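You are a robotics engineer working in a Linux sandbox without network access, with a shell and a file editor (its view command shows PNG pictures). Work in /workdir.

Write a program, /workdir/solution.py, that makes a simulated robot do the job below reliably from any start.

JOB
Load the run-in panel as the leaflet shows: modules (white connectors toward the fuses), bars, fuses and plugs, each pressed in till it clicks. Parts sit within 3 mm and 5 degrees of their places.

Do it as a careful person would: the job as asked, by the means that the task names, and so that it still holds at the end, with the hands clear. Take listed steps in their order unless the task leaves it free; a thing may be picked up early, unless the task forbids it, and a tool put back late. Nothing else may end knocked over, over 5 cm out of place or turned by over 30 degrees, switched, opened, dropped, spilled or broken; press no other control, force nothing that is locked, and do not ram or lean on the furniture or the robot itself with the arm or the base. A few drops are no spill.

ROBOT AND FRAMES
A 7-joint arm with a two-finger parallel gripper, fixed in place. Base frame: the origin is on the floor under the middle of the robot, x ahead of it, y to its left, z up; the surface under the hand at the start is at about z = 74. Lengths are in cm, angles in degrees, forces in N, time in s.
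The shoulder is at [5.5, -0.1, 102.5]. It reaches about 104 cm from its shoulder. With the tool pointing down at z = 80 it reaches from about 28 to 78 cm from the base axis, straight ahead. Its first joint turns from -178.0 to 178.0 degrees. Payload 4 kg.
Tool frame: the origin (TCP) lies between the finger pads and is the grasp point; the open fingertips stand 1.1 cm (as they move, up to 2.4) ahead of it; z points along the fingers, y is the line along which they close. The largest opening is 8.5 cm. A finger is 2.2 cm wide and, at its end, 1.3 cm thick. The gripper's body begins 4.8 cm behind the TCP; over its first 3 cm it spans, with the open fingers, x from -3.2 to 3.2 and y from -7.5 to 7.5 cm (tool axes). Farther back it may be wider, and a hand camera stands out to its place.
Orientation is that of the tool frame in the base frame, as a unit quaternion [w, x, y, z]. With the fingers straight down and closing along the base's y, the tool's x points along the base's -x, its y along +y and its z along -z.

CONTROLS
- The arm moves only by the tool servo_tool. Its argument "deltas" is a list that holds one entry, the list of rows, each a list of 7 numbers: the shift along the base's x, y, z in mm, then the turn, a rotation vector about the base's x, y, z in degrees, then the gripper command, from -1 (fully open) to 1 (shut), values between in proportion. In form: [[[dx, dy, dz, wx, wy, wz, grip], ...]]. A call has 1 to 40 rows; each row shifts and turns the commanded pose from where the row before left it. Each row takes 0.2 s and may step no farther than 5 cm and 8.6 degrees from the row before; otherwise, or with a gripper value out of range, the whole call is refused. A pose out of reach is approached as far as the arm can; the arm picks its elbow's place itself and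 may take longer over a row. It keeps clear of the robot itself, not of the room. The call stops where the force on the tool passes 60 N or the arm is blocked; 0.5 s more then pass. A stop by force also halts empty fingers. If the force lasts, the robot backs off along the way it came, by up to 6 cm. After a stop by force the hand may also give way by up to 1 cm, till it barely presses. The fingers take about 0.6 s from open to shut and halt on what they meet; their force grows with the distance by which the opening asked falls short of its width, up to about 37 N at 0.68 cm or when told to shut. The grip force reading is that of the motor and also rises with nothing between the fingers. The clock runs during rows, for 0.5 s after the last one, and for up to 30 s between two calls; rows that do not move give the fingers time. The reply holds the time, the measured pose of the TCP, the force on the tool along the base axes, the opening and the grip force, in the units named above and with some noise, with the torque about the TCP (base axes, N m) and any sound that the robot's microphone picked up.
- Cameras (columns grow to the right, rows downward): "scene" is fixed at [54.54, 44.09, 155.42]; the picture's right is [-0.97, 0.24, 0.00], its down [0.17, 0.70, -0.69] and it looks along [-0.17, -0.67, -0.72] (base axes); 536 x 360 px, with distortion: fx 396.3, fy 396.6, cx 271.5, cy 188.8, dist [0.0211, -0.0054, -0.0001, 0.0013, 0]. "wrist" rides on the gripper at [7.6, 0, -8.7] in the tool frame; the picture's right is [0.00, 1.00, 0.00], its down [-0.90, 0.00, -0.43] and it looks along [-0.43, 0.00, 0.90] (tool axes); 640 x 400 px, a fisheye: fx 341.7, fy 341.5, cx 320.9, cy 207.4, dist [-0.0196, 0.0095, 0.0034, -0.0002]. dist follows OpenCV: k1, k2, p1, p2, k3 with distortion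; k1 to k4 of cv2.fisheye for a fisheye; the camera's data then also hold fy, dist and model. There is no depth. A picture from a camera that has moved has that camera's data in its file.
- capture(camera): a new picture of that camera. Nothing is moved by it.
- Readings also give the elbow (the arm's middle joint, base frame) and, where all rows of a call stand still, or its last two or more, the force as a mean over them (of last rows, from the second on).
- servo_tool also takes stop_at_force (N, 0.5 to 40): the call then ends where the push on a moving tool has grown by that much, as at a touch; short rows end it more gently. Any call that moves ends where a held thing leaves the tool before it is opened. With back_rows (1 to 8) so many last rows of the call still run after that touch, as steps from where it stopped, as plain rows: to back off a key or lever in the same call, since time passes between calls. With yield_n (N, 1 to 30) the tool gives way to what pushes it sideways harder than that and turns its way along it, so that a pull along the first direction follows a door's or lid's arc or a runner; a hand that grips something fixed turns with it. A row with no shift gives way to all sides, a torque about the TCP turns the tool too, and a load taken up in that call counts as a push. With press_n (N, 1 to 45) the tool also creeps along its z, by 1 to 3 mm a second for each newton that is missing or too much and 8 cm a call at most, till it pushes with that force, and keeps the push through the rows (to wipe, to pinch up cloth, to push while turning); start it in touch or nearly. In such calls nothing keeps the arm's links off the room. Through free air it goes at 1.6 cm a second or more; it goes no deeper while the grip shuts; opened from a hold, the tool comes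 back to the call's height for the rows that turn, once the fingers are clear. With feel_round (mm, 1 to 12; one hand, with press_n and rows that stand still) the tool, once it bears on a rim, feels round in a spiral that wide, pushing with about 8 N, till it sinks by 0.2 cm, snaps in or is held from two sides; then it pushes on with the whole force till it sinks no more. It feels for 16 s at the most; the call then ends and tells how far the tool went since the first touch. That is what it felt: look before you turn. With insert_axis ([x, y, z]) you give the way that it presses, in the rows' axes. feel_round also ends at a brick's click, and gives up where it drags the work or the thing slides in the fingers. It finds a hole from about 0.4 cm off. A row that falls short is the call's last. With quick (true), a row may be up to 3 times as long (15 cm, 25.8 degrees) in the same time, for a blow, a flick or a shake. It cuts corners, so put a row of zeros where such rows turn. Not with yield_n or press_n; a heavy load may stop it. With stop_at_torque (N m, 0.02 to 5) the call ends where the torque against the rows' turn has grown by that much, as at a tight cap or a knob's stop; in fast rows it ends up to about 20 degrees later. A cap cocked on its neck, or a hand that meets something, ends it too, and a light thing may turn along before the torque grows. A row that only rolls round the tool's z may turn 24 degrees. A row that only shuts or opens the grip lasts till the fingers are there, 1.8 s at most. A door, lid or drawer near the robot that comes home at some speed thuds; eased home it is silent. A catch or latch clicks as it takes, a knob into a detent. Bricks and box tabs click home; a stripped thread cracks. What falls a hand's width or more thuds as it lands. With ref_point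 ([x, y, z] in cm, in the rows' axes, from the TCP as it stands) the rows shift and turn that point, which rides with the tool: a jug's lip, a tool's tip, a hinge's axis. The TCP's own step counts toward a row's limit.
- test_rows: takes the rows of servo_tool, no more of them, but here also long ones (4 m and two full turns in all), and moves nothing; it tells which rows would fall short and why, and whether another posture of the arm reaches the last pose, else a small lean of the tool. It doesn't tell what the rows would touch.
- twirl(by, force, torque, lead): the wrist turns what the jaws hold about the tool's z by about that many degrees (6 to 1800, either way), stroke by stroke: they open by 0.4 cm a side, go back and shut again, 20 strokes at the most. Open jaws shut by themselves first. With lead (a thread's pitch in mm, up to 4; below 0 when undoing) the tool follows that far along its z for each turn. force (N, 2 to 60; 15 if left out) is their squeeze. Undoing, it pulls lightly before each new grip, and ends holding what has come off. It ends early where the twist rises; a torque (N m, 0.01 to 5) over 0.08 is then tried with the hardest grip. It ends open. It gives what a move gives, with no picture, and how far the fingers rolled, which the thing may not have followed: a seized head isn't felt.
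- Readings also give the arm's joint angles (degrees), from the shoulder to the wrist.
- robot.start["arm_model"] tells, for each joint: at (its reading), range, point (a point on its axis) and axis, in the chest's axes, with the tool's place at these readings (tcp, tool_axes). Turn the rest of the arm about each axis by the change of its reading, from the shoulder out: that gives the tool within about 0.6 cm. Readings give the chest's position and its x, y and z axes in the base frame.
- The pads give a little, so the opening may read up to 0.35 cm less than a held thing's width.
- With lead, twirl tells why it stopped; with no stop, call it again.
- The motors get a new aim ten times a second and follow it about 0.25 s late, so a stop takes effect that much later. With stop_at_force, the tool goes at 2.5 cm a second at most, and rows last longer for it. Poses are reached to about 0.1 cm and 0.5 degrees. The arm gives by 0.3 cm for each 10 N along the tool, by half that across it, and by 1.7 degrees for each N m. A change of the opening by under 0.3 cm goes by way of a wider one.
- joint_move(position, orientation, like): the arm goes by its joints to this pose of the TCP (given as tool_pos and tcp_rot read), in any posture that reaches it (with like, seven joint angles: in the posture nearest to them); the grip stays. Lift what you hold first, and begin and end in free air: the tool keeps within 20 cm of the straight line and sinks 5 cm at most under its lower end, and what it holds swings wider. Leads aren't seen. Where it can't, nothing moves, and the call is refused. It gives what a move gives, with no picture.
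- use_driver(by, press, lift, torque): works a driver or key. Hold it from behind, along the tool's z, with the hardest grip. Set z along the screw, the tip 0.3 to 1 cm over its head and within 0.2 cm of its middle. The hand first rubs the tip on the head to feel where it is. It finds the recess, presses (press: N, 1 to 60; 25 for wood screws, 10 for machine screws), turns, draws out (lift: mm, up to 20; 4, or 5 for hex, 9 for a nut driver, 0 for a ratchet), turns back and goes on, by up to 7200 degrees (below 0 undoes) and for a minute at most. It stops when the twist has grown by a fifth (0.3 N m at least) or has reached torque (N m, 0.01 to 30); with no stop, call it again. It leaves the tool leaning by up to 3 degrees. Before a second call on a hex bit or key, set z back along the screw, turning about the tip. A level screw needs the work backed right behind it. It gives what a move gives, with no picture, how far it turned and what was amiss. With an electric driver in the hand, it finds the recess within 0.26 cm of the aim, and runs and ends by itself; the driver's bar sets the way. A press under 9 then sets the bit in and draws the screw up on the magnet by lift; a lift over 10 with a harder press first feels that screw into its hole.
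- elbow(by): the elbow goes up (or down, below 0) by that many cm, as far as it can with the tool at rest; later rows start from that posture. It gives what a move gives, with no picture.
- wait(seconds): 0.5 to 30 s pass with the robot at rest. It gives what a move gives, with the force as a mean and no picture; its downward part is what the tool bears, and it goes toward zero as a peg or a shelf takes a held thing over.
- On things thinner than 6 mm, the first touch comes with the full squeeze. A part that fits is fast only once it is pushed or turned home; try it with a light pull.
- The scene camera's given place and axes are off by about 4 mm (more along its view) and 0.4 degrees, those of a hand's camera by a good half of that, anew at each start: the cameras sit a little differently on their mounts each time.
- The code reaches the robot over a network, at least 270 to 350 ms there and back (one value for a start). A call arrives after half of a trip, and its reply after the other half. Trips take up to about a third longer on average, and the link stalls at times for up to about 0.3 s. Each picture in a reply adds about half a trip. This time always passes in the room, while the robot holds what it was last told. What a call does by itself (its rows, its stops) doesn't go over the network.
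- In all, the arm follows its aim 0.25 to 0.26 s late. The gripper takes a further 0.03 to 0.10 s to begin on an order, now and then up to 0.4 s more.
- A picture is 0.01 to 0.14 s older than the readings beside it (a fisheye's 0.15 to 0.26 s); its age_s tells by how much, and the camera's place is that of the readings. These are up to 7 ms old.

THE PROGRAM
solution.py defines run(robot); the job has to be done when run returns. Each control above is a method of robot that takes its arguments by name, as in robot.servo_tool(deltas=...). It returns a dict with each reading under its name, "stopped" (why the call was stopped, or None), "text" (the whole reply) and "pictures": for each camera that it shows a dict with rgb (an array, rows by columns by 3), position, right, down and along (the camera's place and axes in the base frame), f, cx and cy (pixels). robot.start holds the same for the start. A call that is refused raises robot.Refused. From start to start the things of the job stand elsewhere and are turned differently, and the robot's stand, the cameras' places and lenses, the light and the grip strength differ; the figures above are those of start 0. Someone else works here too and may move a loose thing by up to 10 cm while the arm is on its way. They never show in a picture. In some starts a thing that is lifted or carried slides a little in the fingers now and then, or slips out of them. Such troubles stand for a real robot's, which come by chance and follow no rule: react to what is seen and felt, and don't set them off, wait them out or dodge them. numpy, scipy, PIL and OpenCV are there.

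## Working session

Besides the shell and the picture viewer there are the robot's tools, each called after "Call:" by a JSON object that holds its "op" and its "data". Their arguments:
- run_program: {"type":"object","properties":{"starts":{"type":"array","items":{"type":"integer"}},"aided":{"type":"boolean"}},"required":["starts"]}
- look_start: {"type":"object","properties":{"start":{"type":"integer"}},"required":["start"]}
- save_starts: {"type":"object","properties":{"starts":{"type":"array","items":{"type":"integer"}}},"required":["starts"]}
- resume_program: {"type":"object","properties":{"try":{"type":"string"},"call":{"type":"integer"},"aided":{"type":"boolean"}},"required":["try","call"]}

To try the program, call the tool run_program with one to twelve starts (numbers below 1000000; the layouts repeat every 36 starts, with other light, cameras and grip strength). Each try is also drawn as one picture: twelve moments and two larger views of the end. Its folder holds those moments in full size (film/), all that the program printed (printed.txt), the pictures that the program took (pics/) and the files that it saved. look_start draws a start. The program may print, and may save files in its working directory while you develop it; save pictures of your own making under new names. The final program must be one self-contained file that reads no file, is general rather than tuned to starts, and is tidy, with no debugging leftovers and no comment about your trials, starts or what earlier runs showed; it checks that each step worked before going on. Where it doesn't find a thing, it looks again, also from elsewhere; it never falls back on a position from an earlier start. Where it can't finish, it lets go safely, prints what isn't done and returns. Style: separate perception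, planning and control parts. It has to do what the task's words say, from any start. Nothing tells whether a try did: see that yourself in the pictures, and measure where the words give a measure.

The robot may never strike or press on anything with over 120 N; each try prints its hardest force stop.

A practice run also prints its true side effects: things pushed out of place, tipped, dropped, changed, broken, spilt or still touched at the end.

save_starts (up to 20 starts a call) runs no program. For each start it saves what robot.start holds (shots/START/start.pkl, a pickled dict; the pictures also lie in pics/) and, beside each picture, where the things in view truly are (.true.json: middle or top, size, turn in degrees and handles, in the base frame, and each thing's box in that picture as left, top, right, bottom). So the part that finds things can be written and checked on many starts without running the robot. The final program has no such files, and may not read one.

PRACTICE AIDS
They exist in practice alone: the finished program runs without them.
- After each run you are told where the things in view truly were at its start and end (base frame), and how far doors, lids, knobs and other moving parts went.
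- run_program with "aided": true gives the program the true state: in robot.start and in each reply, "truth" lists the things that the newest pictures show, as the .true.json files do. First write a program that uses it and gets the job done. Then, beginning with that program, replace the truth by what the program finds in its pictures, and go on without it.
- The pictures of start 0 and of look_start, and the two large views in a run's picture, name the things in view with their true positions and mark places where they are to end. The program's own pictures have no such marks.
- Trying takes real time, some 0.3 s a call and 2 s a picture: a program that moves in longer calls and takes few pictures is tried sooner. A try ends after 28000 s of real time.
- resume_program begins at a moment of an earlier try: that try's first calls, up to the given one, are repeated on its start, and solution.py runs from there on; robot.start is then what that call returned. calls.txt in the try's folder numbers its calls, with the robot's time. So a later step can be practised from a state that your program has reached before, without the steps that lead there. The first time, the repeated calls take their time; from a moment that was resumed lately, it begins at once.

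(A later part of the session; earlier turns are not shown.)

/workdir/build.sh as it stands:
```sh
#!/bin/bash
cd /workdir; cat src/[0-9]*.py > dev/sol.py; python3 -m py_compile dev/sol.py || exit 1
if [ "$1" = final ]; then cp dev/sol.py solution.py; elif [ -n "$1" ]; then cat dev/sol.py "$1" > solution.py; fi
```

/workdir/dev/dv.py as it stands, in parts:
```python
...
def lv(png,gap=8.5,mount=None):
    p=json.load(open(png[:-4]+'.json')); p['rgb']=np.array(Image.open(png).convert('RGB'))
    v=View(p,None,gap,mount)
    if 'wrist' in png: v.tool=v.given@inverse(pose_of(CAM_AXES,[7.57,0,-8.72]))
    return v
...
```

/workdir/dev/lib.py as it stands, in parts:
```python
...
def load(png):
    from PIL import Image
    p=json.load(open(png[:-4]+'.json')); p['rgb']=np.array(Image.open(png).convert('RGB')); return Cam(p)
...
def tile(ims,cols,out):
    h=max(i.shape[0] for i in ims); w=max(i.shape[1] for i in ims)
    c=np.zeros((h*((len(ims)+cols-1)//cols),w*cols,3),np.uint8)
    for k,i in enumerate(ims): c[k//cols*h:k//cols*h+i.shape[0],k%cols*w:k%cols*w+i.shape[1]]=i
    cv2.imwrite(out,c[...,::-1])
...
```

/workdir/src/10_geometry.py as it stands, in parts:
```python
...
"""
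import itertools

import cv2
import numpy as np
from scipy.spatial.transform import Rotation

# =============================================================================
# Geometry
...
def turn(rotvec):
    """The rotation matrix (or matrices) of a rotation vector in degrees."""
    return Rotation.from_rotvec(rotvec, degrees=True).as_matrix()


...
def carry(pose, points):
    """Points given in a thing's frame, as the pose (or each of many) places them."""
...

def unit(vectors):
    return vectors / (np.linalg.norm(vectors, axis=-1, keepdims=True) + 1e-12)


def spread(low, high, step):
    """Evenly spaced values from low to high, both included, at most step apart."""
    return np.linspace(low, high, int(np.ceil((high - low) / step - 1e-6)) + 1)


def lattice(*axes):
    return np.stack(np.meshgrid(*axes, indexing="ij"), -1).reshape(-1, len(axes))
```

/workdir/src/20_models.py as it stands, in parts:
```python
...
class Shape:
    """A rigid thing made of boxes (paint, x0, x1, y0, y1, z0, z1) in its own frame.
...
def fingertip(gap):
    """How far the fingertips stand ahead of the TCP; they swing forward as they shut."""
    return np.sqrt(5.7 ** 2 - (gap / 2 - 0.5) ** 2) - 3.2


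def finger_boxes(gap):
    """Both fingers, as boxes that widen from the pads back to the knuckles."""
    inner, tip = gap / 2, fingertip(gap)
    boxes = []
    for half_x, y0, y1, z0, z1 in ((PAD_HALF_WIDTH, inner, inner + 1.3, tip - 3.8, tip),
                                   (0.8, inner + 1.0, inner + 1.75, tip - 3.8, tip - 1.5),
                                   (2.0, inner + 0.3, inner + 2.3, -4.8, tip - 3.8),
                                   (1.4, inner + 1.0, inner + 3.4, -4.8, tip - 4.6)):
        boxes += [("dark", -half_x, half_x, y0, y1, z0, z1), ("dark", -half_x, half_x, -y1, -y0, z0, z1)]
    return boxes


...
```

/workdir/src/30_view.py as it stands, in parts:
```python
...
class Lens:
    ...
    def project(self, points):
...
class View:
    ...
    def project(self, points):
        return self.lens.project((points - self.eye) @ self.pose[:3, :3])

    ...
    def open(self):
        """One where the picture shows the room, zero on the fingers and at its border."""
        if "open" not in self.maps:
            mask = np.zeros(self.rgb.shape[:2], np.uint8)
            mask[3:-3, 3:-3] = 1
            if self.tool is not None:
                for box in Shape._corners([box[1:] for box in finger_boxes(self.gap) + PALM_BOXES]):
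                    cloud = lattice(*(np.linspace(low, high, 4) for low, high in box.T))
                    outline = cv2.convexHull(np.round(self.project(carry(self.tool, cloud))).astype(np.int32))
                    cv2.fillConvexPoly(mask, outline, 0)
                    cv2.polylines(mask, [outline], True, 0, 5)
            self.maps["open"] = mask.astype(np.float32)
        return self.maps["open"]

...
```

```bash
cd /workdir; cat dev/lib.py dev/dv.py dev/t_find.py dev/mont.py
```

```text
import numpy as np, cv2, pickle, json, os
from scipy.spatial.transform import Rotation as Rot
def qR(q): return Rot.from_quat([q[1],q[2],q[3],q[0]]).as_matrix()
def Rq(R):
    x,y,z,w=Rot.from_matrix(R).as_quat(); return [float(w),float(x),float(y),float(z)]
def Rz(a): return Rot.from_euler('z',a,degrees=True).as_matrix()
def Ry(a): return Rot.from_euler('y',a,degrees=True).as_matrix()
def Rx(a): return Rot.from_euler('x',a,degrees=True).as_matrix()
DOWN=np.diag([-1.,1,-1])
def down(yaw,pitch=0): return Rz(yaw)@Ry(pitch)@DOWN
class Cam:
    def __init__(s,p):
        s.p=np.array(p['position'],float); R=np.array([p['right'],p['down'],p['along']],float)
        u,_,vt=np.linalg.svd(R); s.R=u@vt
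        s.K=np.array([[p['f'],0,p['cx']],[0,p['fy'],p['cy']],[0,0,1.]]); s.d=np.array(p['dist'],float); s.fish=p['model']=='fisheye'
        s.rgb=p.get('rgb')
    def proj(s,X):
        X=np.asarray(X,float); c=(X-s.p)@s.R.T
        x,y,z=c[...,0],c[...,1],c[...,2]
        if s.fish:
            r=np.hypot(x,y)+1e-12; t=np.arctan2(r,z); t2=t*t
            k=t*(1+t2*(s.d[0]+t2*(s.d[1]+t2*(s.d[2]+t2*s.d[3]))))/r
            a,b=x*k,y*k
        else:
            x,y=x/z,y/z; r2=x*x+y*y; k1,k2,p1,p2,k3=s.d; k=1+r2*(k1+r2*(k2+r2*k3))
            a=x*k+2*p1*x*y+p2*(r2+2*x*x); b=y*k+p1*(r2+2*y*y)+2*p2*x*y
        return np.stack([a*s.K[0,0]+s.K[0,2],b*s.K[1,1]+s.K[1,2]],-1)
    def ray(s,uv):
        uv=np.asarray(uv,float); q=uv.reshape(-1,1,2)
        n=(cv2.fisheye.undistortPoints(q,s.K,s.d) if s.fish else cv2.undistortPoints(q,s.K,s.d)).reshape(-1,2)
        d=np.c_[n,np.ones(len(n))]@s.R; d/=np.linalg.norm(d,axis=1,keepdims=True)
        return d.reshape(uv.shape[:-1]+(3,))
    def hit(s,uv,z):
        d=s.ray(uv); return s.p+d*((z-s.p[2])/d[...,2:3])
    def ortho(s,c,yaw,w,h,res,z,interp=cv2.INTER_CUBIC):
        xs=(np.arange(int(w*res))+.5)/res-w/2; ys=h/2-(np.arange(int(h*res))+.5)/res
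        gx,gy=np.meshgrid(xs,ys); ca,sa=np.cos(np.radians(yaw)),np.sin(np.radians(yaw))
        X=np.stack([c[0]+ca*gx-sa*gy,c[1]+sa*gx+ca*gy,np.full_like(gx,z)],-1)
        m=s.proj(X).astype(np.float32)
        return cv2.remap(s.rgb,m[...,0],m[...,1],interp)
def load(png):
    from PIL import Image
    p=json.load(open(png[:-4]+'.json')); p['rgb']=np.array(Image.open(png).convert('RGB')); return Cam(p)
class Arm:
    def __init__(s,robot):
        s.r=robot; s.last=robot.start; s.grip=-1.
        s.p=np.array(s.last['tool_pos'],float); s.R=qR(s.last['tcp_rot'])
    def sync(s):
        s.p=np.array(s.last['tool_pos'],float); s.R=qR(s.last['tcp_rot'])
    def rows(s,p,R,step=4.,turn=8.):
        d=np.array(p,float)-s.p; w=Rot.from_matrix(R@s.R.T).as_rotvec(degrees=True)
        n=int(max(1,np.ceil(np.linalg.norm(d)/step),np.ceil(np.linalg.norm(w)/turn)))
        return [list(map(float,[*(d*10/n),*(w/n),s.grip]))]*n
    def go(s,p,R=None,step=4.,**kw):
        R=s.R if R is None else R
        rows=s.rows(p,R,step)
        for i in range(0,len(rows),40):
            s.last=s.r.servo_tool(deltas=[rows[i:i+40]],**kw)
        s.sync()
        return s.last
    def hand(s,g,n=1):
        s.grip=g; s.last=s.r.servo_tool(deltas=[[[0,0,0,0,0,0,float(g)]]*n]); return s.last
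    def snap(s,cam='wrist'):
        return s.r.capture(camera=cam)
LIM=np.array([[-175,175],[-126,126],[-175,175],[2,145],[-175,175],[-117,117],[-175,175.]])
SH=np.array([6.,0,102.5]); L1,L2,L3=42.1,31.4,31.
def ik(p,R,psi=np.radians(np.arange(-80,81,10.))):
    w=np.asarray(p)-R[:,2]*L3-SH; d=np.linalg.norm(w)
    c=(d*d-L1*L1-L2*L2)/(2*L1*L2)
    if abs(c)>1: return None
    q4=np.arccos(c); a=w/d; up=np.array([0,0,1.])-a*a[2]; up/=np.linalg.norm(up); sd=np.cross(a,up)
    al=np.arctan2(L2*np.sin(q4),L1+L2*c)
    e=np.cos(psi)[:,None]*up+np.sin(psi)[:,None]*sd
    u=np.cos(al)*a+np.sin(al)*e; f=(w-L1*u)/L2
    y=np.cross(e,a)
    q1=np.arctan2(u[:,1],u[:,0]); q2=np.arccos(u[:,2])
    y0=np.stack([-np.sin(q1),np.cos(q1),0*q1],1)
    q3=-np.arctan2((np.cross(y0,y)*u).sum(1),(y0*y).sum(1))
    F=np.stack([np.cross(y,f),y,f],2)
    M=F.transpose(0,2,1)@(R@Rz(180))
    q6=np.arccos(np.clip(M[:,2,2],-1,1)); q5=-np.arctan2(M[:,1,2],M[:,0,2]); q7=-np.arctan2(M[:,2,1],-M[:,2,0])
    Q=np.degrees(np.stack([q1,q2,q3,q4+0*q1,q5,q6,q7],1))
    m=np.minimum(Q-LIM[:,0],LIM[:,1]-Q).min(1)
    k=np.argmax(np.minimum(m,25)-np.abs(np.degrees(psi))*.1)
    return Q[k],m[k]
def jump(a,p,R):
    s=ik(p,R)
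    kw={} if s is None else dict(like=[float(x) for x in s[0]])
    try:
        a.last=a.r.joint_move(position=[float(x) for x in p],orientation=Rq(R),**kw); a.sync()
    except a.r.Refused as e:
        print('refused',e,s); return False
    return True
def gaze(c,P,size=6.,n=400):
    P=np.asarray(P,float); z=P-c.p; D=np.linalg.norm(z); z/=D
    x=np.cross(z,[0,0,1.]) if abs(z[2])<.97 else np.cross(z,c.R[1]); x/=np.linalg.norm(x); y=np.cross(z,x)
    g=(np.arange(n)+.5)/n*size-size/2
    X=P+g[None,:,None]*x+g[:,None,None]*y; m=c.proj(X).astype(np.float32)
    def pr(Q):
        d=np.asarray(Q)-c.p; k=D/(d@z); return np.stack([(d@x)*k,(d@y)*k],-1)/size*n+n/2-.5
    return cv2.remap(c.rgb,m[...,0],m[...,1],cv2.INTER_CUBIC),pr
def tile(ims,cols,out):
    h=max(i.shape[0] for i in ims); w=max(i.shape[1] for i in ims)
    c=np.zeros((h*((len(ims)+cols-1)//cols),w*cols,3),np.uint8)
    for k,i in enumerate(ims): c[k//cols*h:k//cols*h+i.shape[0],k%cols*w:k%cols*w+i.shape[1]]=i
    cv2.imwrite(out,c[...,::-1])
def grip_for(gap): return float(np.clip(1-gap/4.26,-1,1))
def ext(gap): return 1.1+np.sqrt(5.7**2-(gap/2-.5)**2)-4.3
def brief(r):
    extra=[l for l in r['text'].split('\n') if not l.startswith(('t:','tool_pos','tcp_rot','contact_f','torque','finger_','joint','elbow','chest'))]
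    return f"t={r['t']} p={r['tool_pos']} F={r['contact_force']} T={r['torque']} gap={r['finger_gap']} gf={r['finger_force']} {r['stopped']} {extra}"
import sys,json,glob,pickle,time; sys.path.insert(0,'/workdir/dev')
import numpy as np, cv2
from sol import *
from lib import tile
from PIL import Image
np.set_printoptions(suppress=True,precision=3,linewidth=200)
CAM_AXES=np.array([[0,1,0],[-.9025,0,-.4307],[-.4307,0,.9025]]).T
def lv(png,gap=8.5,mount=None):
    p=json.load(open(png[:-4]+'.json')); p['rgb']=np.array(Image.open(png).convert('RGB'))
    v=View(p,None,gap,mount)
    if 'wrist' in png: v.tool=v.given@inverse(pose_of(CAM_AXES,[7.57,0,-8.72]))
    return v
def draw(v,items,centre=None,size=8,n=300):
    """items: (shape,pose[,colour])"""
    if centre is None: centre=carry(items[0][1],items[0][0].centre)
    z=unit(centre-v.eye); D=np.linalg.norm(centre-v.eye); x=unit(np.cross(v.pose[:3,1],z)); y=np.cross(z,x)
    g=(np.arange(n)+.5)/n*size-size/2
    im=lookup(v.rgb,v.project(centre+g[None,:,None]*x+g[:,None,None]*y),cv2.INTER_CUBIC).copy()
    for it in items:
        sh,pose=it[:2]; pts=carry(pose,Edges(sh,pose,v).points); d=pts-v.eye; k=D/(d@z)
        q=np.round(np.stack([d@x*k,d@y*k],1)/size*n+n/2-.5).astype(int); q=q[(q>=0).all(1)&(q<n-1).all(1)]
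        for a,b in ((0,0),(0,1),(1,0)): im[q[:,1]+a,q[:,0]+b]=it[2] if len(it)>2 else (0,255,255)
    return im
def label(im,t): cv2.putText(im,t,(2,12),0,.42,(255,255,0),1); return im
import sys; sys.path.insert(0,'/workdir/dev')
from lib import *
def hs(rgb):
    f=rgb.astype(np.float32); g=np.median((f[::4,::4]/(f[::4,::4].mean(2,keepdims=True)+1)).reshape(-1,3),0)
    h=cv2.cvtColor(f/g/255,cv2.COLOR_RGB2HSV); return h
out={}; ims=[]
for s in range(36):
    cams=[load(f'shots/{s}/pics/000_{n}.png') for n in ('scene','wrist')]
    acc=0
    for c in cams[:1]:
        h=hs(c.rgb); m=((abs(h[...,0]-36)<12)&(h[...,1]>.35)).astype(np.float32); k=c.rgb; c.rgb=m
        acc=acc+c.ortho([40,0],0,100,160,2,75.4,cv2.INTER_LINEAR); c.rgb=k
    T=np.full((100,100),0,np.float32)
    gx,gy=np.meshgrid((np.arange(100)-49.5)/2+3.8,-(np.arange(100)-49.5)/2)
    T[(abs(gx-3.8)<19)&(abs(gy)<13)]=-1; T[(abs(gx-3.8)<16.4)&(abs(gy)<10.4)]=1
    for i in (-1,0,1):
        for j in (-1,0,1): T[(abs(gx-i*6.2)<2.4)&(abs(gy-j*6.6)<1.7)]=-1
    best=(-1e9,)
    for yaw in range(0,360,3):
        Tr=cv2.warpAffine(T,cv2.getRotationMatrix2D((49.5,49.5),yaw,1),(100,100))
        r=cv2.matchTemplate(acc,Tr,cv2.TM_CCORR); _,v,_,l=cv2.minMaxLoc(r)
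        if v>best[0]: best=(v,yaw,(l[0]+50)/2-50+40,80-(l[1]+50)/2)
    v,yaw,x,y=best; o=np.array([x,y,0])-Rz(yaw)@[3.8,0,0]; out[s]=(o,yaw)
    t=json.load(open(f'shots/{s}/pics/000_scene.true.json'))['things']
    rel=np.array([Rz(-yaw)@(np.array(a['centre'])-o) for a in t]); out[s]=(o,yaw,rel,[a['name'] for a in t])
    print(s,int(v),yaw,o[:2].round(1),'base in panel frame',(Rz(-yaw)@(np.array([6,0,0])-o))[:2].round(1),end=' | ' if s%2==0 else '\n')
    ims.append(cams[0].ortho(o+Rz(yaw)@[5,12,0],yaw,150,90,2,74))
pickle.dump(out,open('dev/coarse.pkl','wb'))
for n in ('plug-in module','hold-down bar','fuse','supply link'):
    r=np.vstack([v[2][[k==n for k in v[3]]] for v in out.values()]); print(n,r.min(0).round(1),r.max(0).round(1))
tile(ims,6,'v/a.png')
import sys
from PIL import Image, ImageDraw
def mont(files,out,cols=2,scale=1.,crop=None):
    ims=[Image.open(f).convert('RGB') for f in files]
    if crop: ims=[i.crop(crop) for i in ims]
    ims=[i.resize((int(i.width*scale),int(i.height*scale)),Image.LANCZOS) for i in ims]
    w=max(i.width for i in ims); h=max(i.height for i in ims)
    c=Image.new('RGB',(w*cols,h*((len(ims)+cols-1)//cols)))
    for k,(i,f) in enumerate(zip(ims,files)):
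        ImageDraw.Draw(i).text((3,3),f.split('/')[-1][:-4],fill='yellow'); c.paste(i,((k%cols)*w,(k//cols)*h))
    c.save(out)
if __name__=='__main__':
    out,cols,scale=sys.argv[1:4]; mont(sys.argv[4:],out,int(cols),float(scale))
```

View /workdir/start0/pics/000_scene.png

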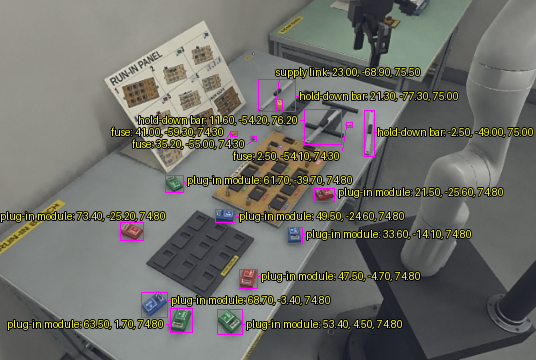

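```bash
cd /workdir; python3 dev/mont.py v/a.png 3 1 shots/{1,2,4,14,24,27}/pics/000_scene.png; cat shots/0/pics/000_scene.true.json | head -c 2500; ls runs/*; python3 -c "
import pickle;s=pickle.load(open('shots/0/start.pkl','rb'));print(s.keys());print(s['arm_model'])"
```

```text
{"time_s": 0.0, "things": [{"name": "plug-in module", "centre": [63.5, 1.7, 74.8], "size": [4.6, 3.2, 1.8], "yaw": 66.0, "tilt": 8, "foot_top_z": [73.6, 76.1], "box": [170, 308, 192, 332]}, {"name": "plug-in module", "centre": [53.4, 4.5, 74.8], "size": [4.6, 3.2, 1.8], "yaw": 122.0, "tilt": 8, "foot_top_z": [73.6, 76.1], "box": [217, 309, 242, 334]}, {"name": "plug-in module", "centre": [61.7, -39.7, 74.8], "size": [4.6, 3.2, 1.8], "yaw": -64.0, "tilt": 8, "foot_top_z": [73.6, 76.1], "box": [165, 175, 183, 192]}, {"name": "plug-in module", "centre": [68.7, -3.4, 74.8], "size": [4.6, 3.2, 1.8], "yaw": -151.0, "tilt": 8, "foot_top_z": [73.6, 76.1], "box": [141, 292, 167, 317]}, {"name": "plug-in module", "centre": [33.6, -14.1, 74.8], "size": [4.6, 3.2, 1.8], "yaw": 80.0, "tilt": 8, "foot_top_z": [73.6, 76.1], "box": [287, 227, 302, 243]}, {"name": "plug-in module", "centre": [49.5, -24.6, 74.8], "size": [4.6, 3.2, 1.8], "yaw": -17.0, "tilt": 8, "foot_top_z": [73.6, 76.1], "box": [215, 209, 235, 222]}, {"name": "plug-in module", "centre": [47.5, -4.7, 74.8], "size": [4.6, 3.2, 1.8], "yaw": 65.0, "tilt": 8, "foot_top_z": [73.6, 76.1], "box": [239, 269, 257, 288]}, {"name": "plug-in module", "centre": [21.5, -25.6, 74.8], "size": [4.6, 3.2, 1.8], "yaw": 9.0, "tilt": 8, "foot_top_z": [73.6, 76.1], "box": [314, 188, 334, 201]}, {"name": "plug-in module", "centre": [73.4, -25.2, 74.8], "size": [4.6, 3.2, 1.8], "yaw": -37.0, "tilt": 8, "foot_top_z": [73.6, 76.1], "box": [120, 222, 143, 240]}, {"name":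 "hold-down bar", "centre": [11.6, -54.2, 76.2], "size": [23.4, 1.4, 2.0], "yaw": -137.0, "tilt": 4, "foot_top_z": [74.4, 77.9], "box": [304, 109, 341, 144]}, {"name": "hold-down bar", "centre": [-2.5, -49.0, 75.0], "size": [23.4, 1.4, 2.0], "yaw": 62.0, "tilt": 0, "foot_top_z": [74.0, 76.0], "box": [364, 110, 374, 156]}, {"name": "hold-down bar", "centre": [21.3, -77.3, 75.0], "size": [23.4, 1.4, 2.0], "yaw": -136.0, "tilt": 0, "foot_top_z": [74.0, 76.0], "box": [258, 79, 295, 111]}, {"name": "fuse", "centre": [35.2, -55.0, 74.3], "size": [0.5, 1.9, 1.9], "yaw": -14.0, "tilt": 90, "foot_top_z": [74.0, 74.5], "box": [251, 136, 256, 141]}, {"name": "fuse", "centre": [41.0, -59.3, 74.3], "size": [0.5, 1.9, 1.9], "yaw": 115.0, "tilt": 90, "foot_top_z": [74.0, 74.5], "box": [230, 131, 237, 136]}, {"name": "fuse", "centre": [2.5, -54.1, 74.3], "size": [0.5, 1.9, 1.9], "yaw": -84.0, "tilt": 90, "foot_top_z": [74.0, 74.5], "box": [346, 122, 352, 127]}, {"name": "supply linkruns/003_start0:
calls.txt
film
film.png
pics
printed.txt
solution.py

runs/004_start0:
calls.txt
film
film.png
log.txt
pics
printed.txt
solution.py

runs/005_start0:
calls.txt
film
film.png
log.txt
pics
printed.txt
solution.py

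runs/006_start0:
calls.txt
film
film.png
log.txt
pics
printed.txt
solution.py
dict_keys(['stopped', 'text', 't', 'tool_pos', 'tcp_rot', 'contact_force', 'torque', 'finger_gap', 'finger_force', 'joint angles', 'elbow', 'chest position', 'chest axes', 'pictures', 'arm_model'])
{'at': [-81.24, 6.83, 0.55, 89.43, -0.07, 83.75, -98.21], 'range': [[-175.0, 175.0], [-126.0, 126.0], [-175.0, 175.0], [2.0, 145.0], [-175.0, 175.0], [-117.0, 117.0], [-175.0, 175.0]], 'point': [[6.0, 0.0, -12.84], [5.47, -0.08, 0.0], [5.22, -2.65, 20.89], [6.23, -5.03, 41.78], [9.82, -25.45, 39.5], [11.34, -35.87, 38.35], [11.36, -35.86, 21.6]], 'axis': [[0.0, 0.0, 1.0], [0.9883, 0.1524, 0.0], [-0.0181, 0.1175, -0.9929], [0.9897, 0.143, -0.0011], [-0.142, 0.9839, 0.109], [0.9897, 0.1428, 0.0001], [0.0, -0.0001, 1.0]], 'slides': [False, False, False, False, False, False, False], 'tcp': [11.36, -35.86, 7.4], 'tool_axes': [[-1.0, 0.0, 0.0], [0.0, 1.0, 0.0001], [0.0, 0.0001, -1.0]]}
```

View /workdir/v/a.png

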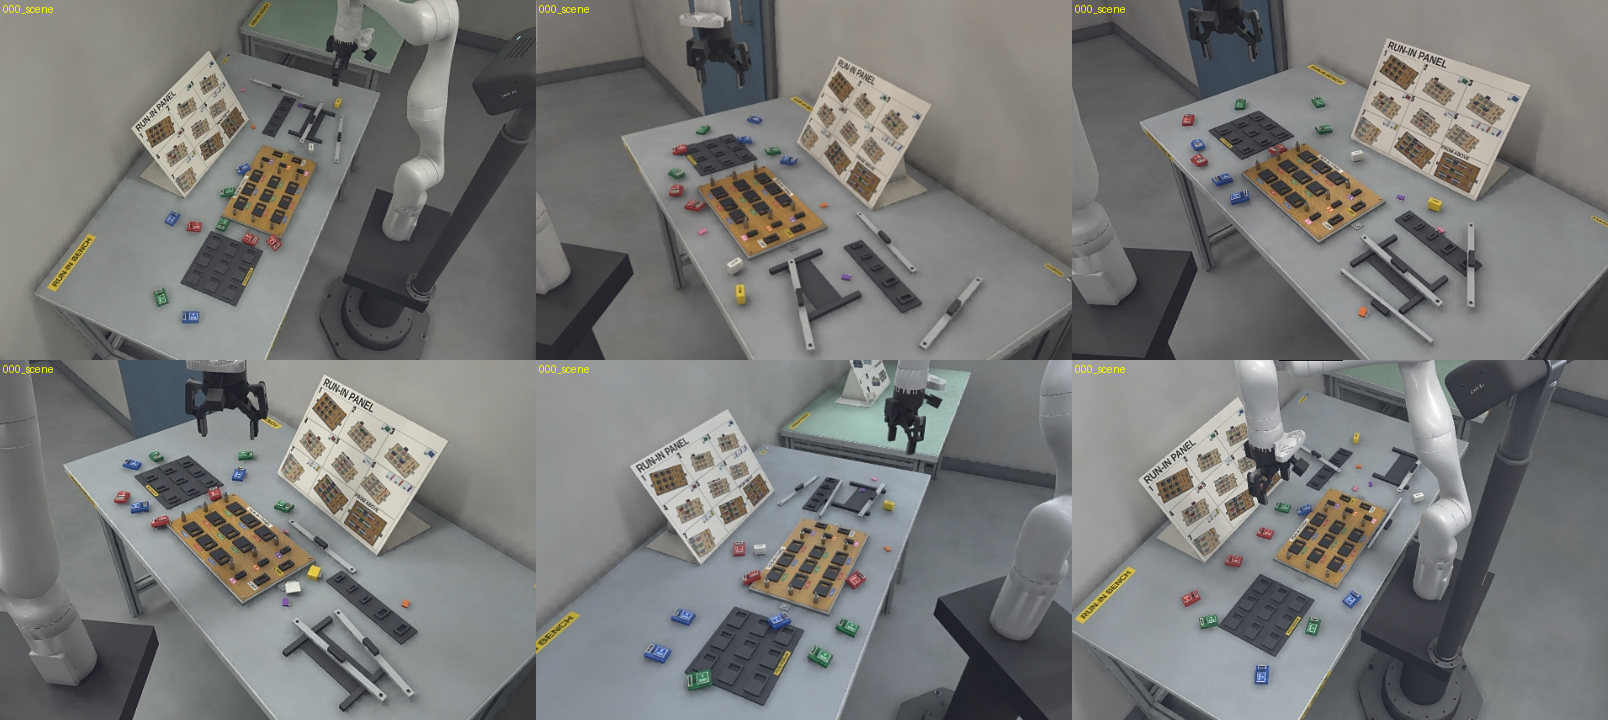

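```bash
cd /workdir; python3 - <<'E'
import pickle,numpy as np,json
for s in range(0,36,3):
    st=pickle.load(open(f'shots/{s}/start.pkl','rb'))
    t=json.load(open(f'shots/{s}/pics/000_scene.true.json'))['things']
    print(s,st['chest position'],st['tool_pos'],st['joint angles'],st['arm_model']['point'][0],min(a['foot_top_z'][0] for a in t if a['name']=='fuse'), st['pictures']['scene']['position'])
E
ls runs/004_start0/pics | tail -8; python3 dev/mont.py v/a.png 2 1.2 runs/004_start0/pics/177_wrist.png runs/005_start0/pics/060_wrist.png; sed -n 1,12p runs/005_start0/calls.txt
```

```text
0 [0.01, -0.01, 102.48] [11.36, -35.85, 109.86] [-81.2, 6.8, 0.5, 89.4, -0.1, 83.7, -98.2] [6.0, 0.0, -12.84] 74.0 [ 54.54  44.09 155.42]
3 [-0.0, 0.01, 102.48] [45.8, -4.14, 108.88] [121.8, -43.1, 78.3, 86.5, 42.9, 100.5, 141.9] [6.0, 0.0, -12.84] 74.0 [-54.04 -45.5  154.4 ]
6 [0.01, 0.0, 102.47] [14.2, -43.73, 104.75] [-78.5, 19.0, 1.4, 83.0, -0.5, 77.9, -100.0] [6.0, 0.0, -12.84] 74.0 [ 38.08  50.42 160.45]
9 [0.0, 0.0, 102.47] [45.94, -1.72, 103.84] [126.7, -51.9, 74.1, 94.1, 50.2, 99.8, 130.1] [6.0, 0.0, -12.84] 74.0 [  3.77  56.7  177.04]
12 [-0.01, 0.0, 102.48] [42.05, -18.6, 107.55] [-2.6, 13.8, 32.5, 86.9, -7.5, 81.4, -144.5] [6.0, 0.0, -12.84] 74.0 [-42.29 -37.25 160.99]
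15 [-0.01, -0.01, 102.48] [44.96, 9.67, 105.07] [-29.9, 24.7, -64.7, 89.1, 22.6, 80.6, 143.5] [6.0, 0.0, -12.84] 74.0 [-45.93 -39.06 155.35]
18 [-0.0, 0.0, 102.48] [23.23, -39.69, 104.86] [-65.5, 17.3, 1.7, 85.2, -0.5, 77.4, -112.8] [6.0, 0.0, -12.84] 73.9 [ 32.08  57.95 187.13]
21 [-0.01, -0.01, 102.48] [22.59, -35.58, 103.08] [-65.1, 12.7, 0.1, 94.8, 0.0, 72.5, -114.8] [6.0, 0.0, -12.84] 74.0 [-45.19 -73.68 142.4 ]
24 [0.01, -0.02, 102.46] [11.63, -44.47, 100.28] [-82.8, 21.2, 0.2, 88.3, -0.1, 70.5, -97.0] [6.0, 0.0, -12.84] 74.0 [ 70.36  37.18 144.41]
27 [0.01, -0.01, 102.48] [43.08, 16.08, 109.15] [-19.0, 23.0, -63.4, 82.3, 20.5, 87.2, 136.5] [6.0, 0.0, -12.84] 74.0 [-11.53  80.41 190.53]
30 [-0.01, 0.01, 102.48] [45.98, -0.5, 107.9] [127.3, -44.9, 77.1, 88.1, 44.4, 100.4, 134.9] [6.0, 0.0, -12.84] 74.0 [-44.24 -51.29 162.58]
33 [0.02, -0.02, 102.5] [20.58, -31.5, 110.02] [-65.4, 4.7, 0.0, 91.6, 0.0, 83.7, -114.6] [6.0, 0.0, -12.84] 74.0 [ 57.39  62.39 146.97]
173_wrist.json
173_wrist.png
177_wrist.json
177_wrist.png
182_wrist.json
182_wrist.png
186_wrist.json
186_wrist.png
1 2.5 s joint_move
2 2.8 s capture
3 6.8 s joint_move
4 7.2 s capture
5 12.2 s joint_move
6 12.5 s capture
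7 14.9 s joint_move
8 15.3 s capture
9 19.8 s joint_move
10 20.1 s capture
11 22.6 s joint_move
12 23.0 s capture
```

View /workdir/v/a.png

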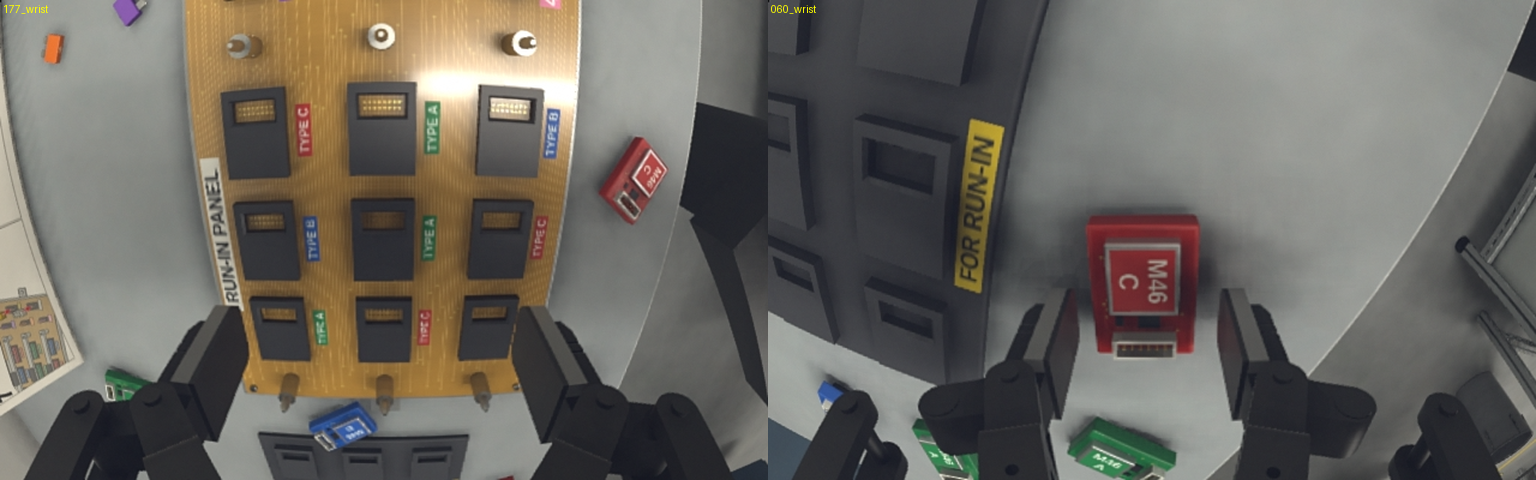

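```bash
cd /workdir; python3 - <<'E'
import re
p='src/10_geometry.py'; s=open(p).read()
s=s.replace("import itertools\n\nimport cv2\nimport numpy as np\n","import itertools\nimport re\n\nimport cv2\nimport numpy as np\nfrom scipy.optimize import linear_sum_assignment\n")
s=s.replace('''def unit(vectors):''','''def angle_between(a, b):
    return np.degrees(np.arccos(np.clip((unit(a) * unit(b)).sum(-1), -1, 1)))


def unit(vectors):''')
s=s.replace('''def spread(''','''def upended(up):
    """The least turn that brings the direction `up` to the vertical."""
    axis = np.cross(up, Z) if np.abs(up[:2]).max() > 1e-6 else X
    return turn(unit(axis) * angle_between(up, Z))


def spread(''')
open(p,'w').write(s)
p='src/20_models.py'; s=open(p).read()
s=s.replace('''def finger_boxes(gap):''','''def finger_outlines(gap):
    """Clouds of points whose outlines cover what the hand's camera sees of the fingers."""
    inner, tip = gap / 2, fingertip(gap)
    pad = np.vstack([lattice((-1.1, 1.1), (inner, inner + 0.75), (tip, tip - 3.8)),
                     lattice((-0.8, 0.8), [inner + 1.3], (tip - 0.7, tip - 3.8))])
    link = lattice((-1.4, 1.4), (inner + 0.5, inner + 2.3), (tip - 3.0, tip - 4.6))
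    knuckle = lattice((-2.0, 2.0), (0.5 * inner + 0.5, inner + 3.6), (tip - 4.2, -4.8, -8.0))
    return [cloud * [1, side, 1] for cloud in (pad, link, knuckle) for side in (-1, 1)]


def finger_boxes(gap):''')
open(p,'w').write(s)
p='src/30_view.py'; s=open(p).read()
a=s.index("                for box in Shape._corners"); b=s.index("            self.maps[\"open\"] = mask")
s=s[:a]+'''                for cloud in finger_outlines(self.gap):
                    outline = cv2.convexHull(np.round(self.project(carry(self.tool, cloud))).astype(np.int32))
                    cv2.fillConvexPoly(mask, outline, 0)
                    cv2.polylines(mask, [outline], True, 0, 3)
'''+s[b:]
open(p,'w').write(s)
E
./build.sh; cat dev/t1.py; grep -n "gap=" runs/004_start0/log.txt | head -8; cat > dev/t2.py <<'E'
from dv import *
ims=[]
for f,g in (('004_start0/pics/177',8.5),('005_start0/pics/060',4.8),('005_start0/pics/064',3.2)):
    v=lv(f'runs/{f}_wrist.png',g); im=v.rgb.copy(); m=(v.open()<.5).astype(np.uint8)
    im[cv2.morphologyEx(m,cv2.MORPH_GRADIENT,np.ones((2,2)))>0]=(255,255,0); ims.append(im)
for f in sorted(glob.glob('runs/004_start0/pics/0[12]*wrist.png'))[-4:-1]: print(f)
tile(ims,2,'v/a.png')
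E
cd /workdir && python3 dev/t2.py; ls runs/004_start0/pics | head -30; sed -n 1,40p runs/004_start0/solution.py
```

```text
from dv import *
views=[lv(f) for f in sorted(glob.glob('runs/005_start0/pics/*wrist.png'))[1:21]]
for sel in ([1,6,11,15],[0,5,10,19],[2,7,9,14]):
    for v in views: v.remount(np.eye(4))
    t=time.time(); P,M=calibrate(pose_of(turn(Z*-134),[35.6,-34.4,75.42]),[views[i] for i in sel])
    print(P[:3,3],rotvec_of(P[:3,:3]),M[:3,3],rotvec_of(M[:3,:3]),support(PANEL,P,[views[i] for i in sel]),time.time()-t)
ims=[]
for i,g in zip((16,20,25,30),(8.52,4.25,2.13,0.02)):
    v=lv(f'runs/004_start0/pics/{i:03d}_wrist.png',g,M); im=(255*(v.rgb/255)**.6).astype(np.uint8); o=v.open()
    im[cv2.morphologyEx(o,cv2.MORPH_GRADIENT,np.ones((2,2)))>0]=(0,255,255); ims.append(im[200:,40:600])
hand=Shape(finger_boxes(8.5)+PALM_BOXES+WRIST_BOXES,.4)
for s in (1,14,16,26):
    d=pickle.load(open(f'shots/{s}/start.pkl','rb')); v=View(d['pictures']['scene']); T=pose_of(DOWN,d['tool_pos'])
    ims.append(draw(v,[(hand,T)],carry(T,[0,0,-8]),26,280))
tile(ims[:4]+[np.hstack(ims[4:6]),np.hstack(ims[6:])],3,'v/a.png')
runs/004_start0/pics/020_wrist.png
runs/004_start0/pics/023_wrist.png
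runs/004_start0/pics/025_wrist.png
000_scene.json
000_scene.png
000_wrist.json
000_wrist.png
003_scene.json
003_scene.png
006_scene.json
006_scene.png
009_scene.json
009_scene.png
012_scene.json
012_scene.png
016_wrist.json
016_wrist.png
018_wrist.json
018_wrist.png
020_wrist.json
020_wrist.png
023_wrist.json
023_wrist.png
025_wrist.json
025_wrist.png
027_wrist.json
027_wrist.png
030_wrist.json
030_wrist.png
031_scene.json
031_scene.png
037_wrist.json
037_wrist.png
import sys,os; sys.path.insert(0,'/workdir/dev')
from lib import *
import time
def run(robot):
    a=Arm(robot); log=open('log.txt','w')
    def J(p,R):
        t=time.time(); t0=a.last['t']; ok=jump(a,p,R)
        print('J',np.round(p,2),a.p,np.round(Rot.from_matrix(a.R@R.T).as_rotvec(degrees=True),2),a.last['joint angles'],(ik(p,R) or [np.zeros(1)])[0].round(),round(a.last['t']-t0,1),round(time.time()-t,1),file=log,flush=True)
        return ok
    for yaw in (-14,76,166,256):
        J([45,18,112],down(yaw)); a.snap('scene')
    J([45,18,112],down(-14+90))
    for g in (-1,-.5,0,.25,.5,.75,1):
        a.hand(g); r=a.snap(); print(g,a.last['finger_gap'],a.last['finger_force'],a.last['t'],file=log)
    a.snap('scene')
    a.hand(-1)
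    def orbit(P,yaws,D,el):
        for yaw in yaws:
            R=down(yaw,min(0,25.5+10-(90-el)))
            d=Rz(yaw)@np.array([np.cos(np.radians(el)),0,-np.sin(np.radians(el))])
            p=np.array(P)-d*D-R@np.array([7.6,0,-8.7])
            a.go([a.p[0],a.p[1],95])
            if J([p[0],p[1],95],R):
                a.go(p,R); a.snap()
    orbit([47.5,-4.7,74.8],(65,155,245,335),13,85)
    orbit([47.5,-4.7,74.8],(65,155,245,335),13,33)
    orbit([2.5,-54.1,74.3],(0,90,180),13,85)
    orbit([2.5,-54.1,74.3],(0,90,180),13,35)
    orbit([26,-62,75.5],(45,135,225),15,85)
    orbit([23,-68.9,75.5],(180,225),15,35)
    orbit([-2.5,-49,75],(-28,152),16,85)
    orbit([-2.5,-49,75],(-28,152,62),16,35)
    orbit([54,-15,74],(45,135,225),22,75)
    orbit([12,-62,74],(45,135,225),24,75)
    orbit([32.8,-36.8,75],(45,135,225),22,75)
    a.go([a.p[0],a.p[1],100])
```

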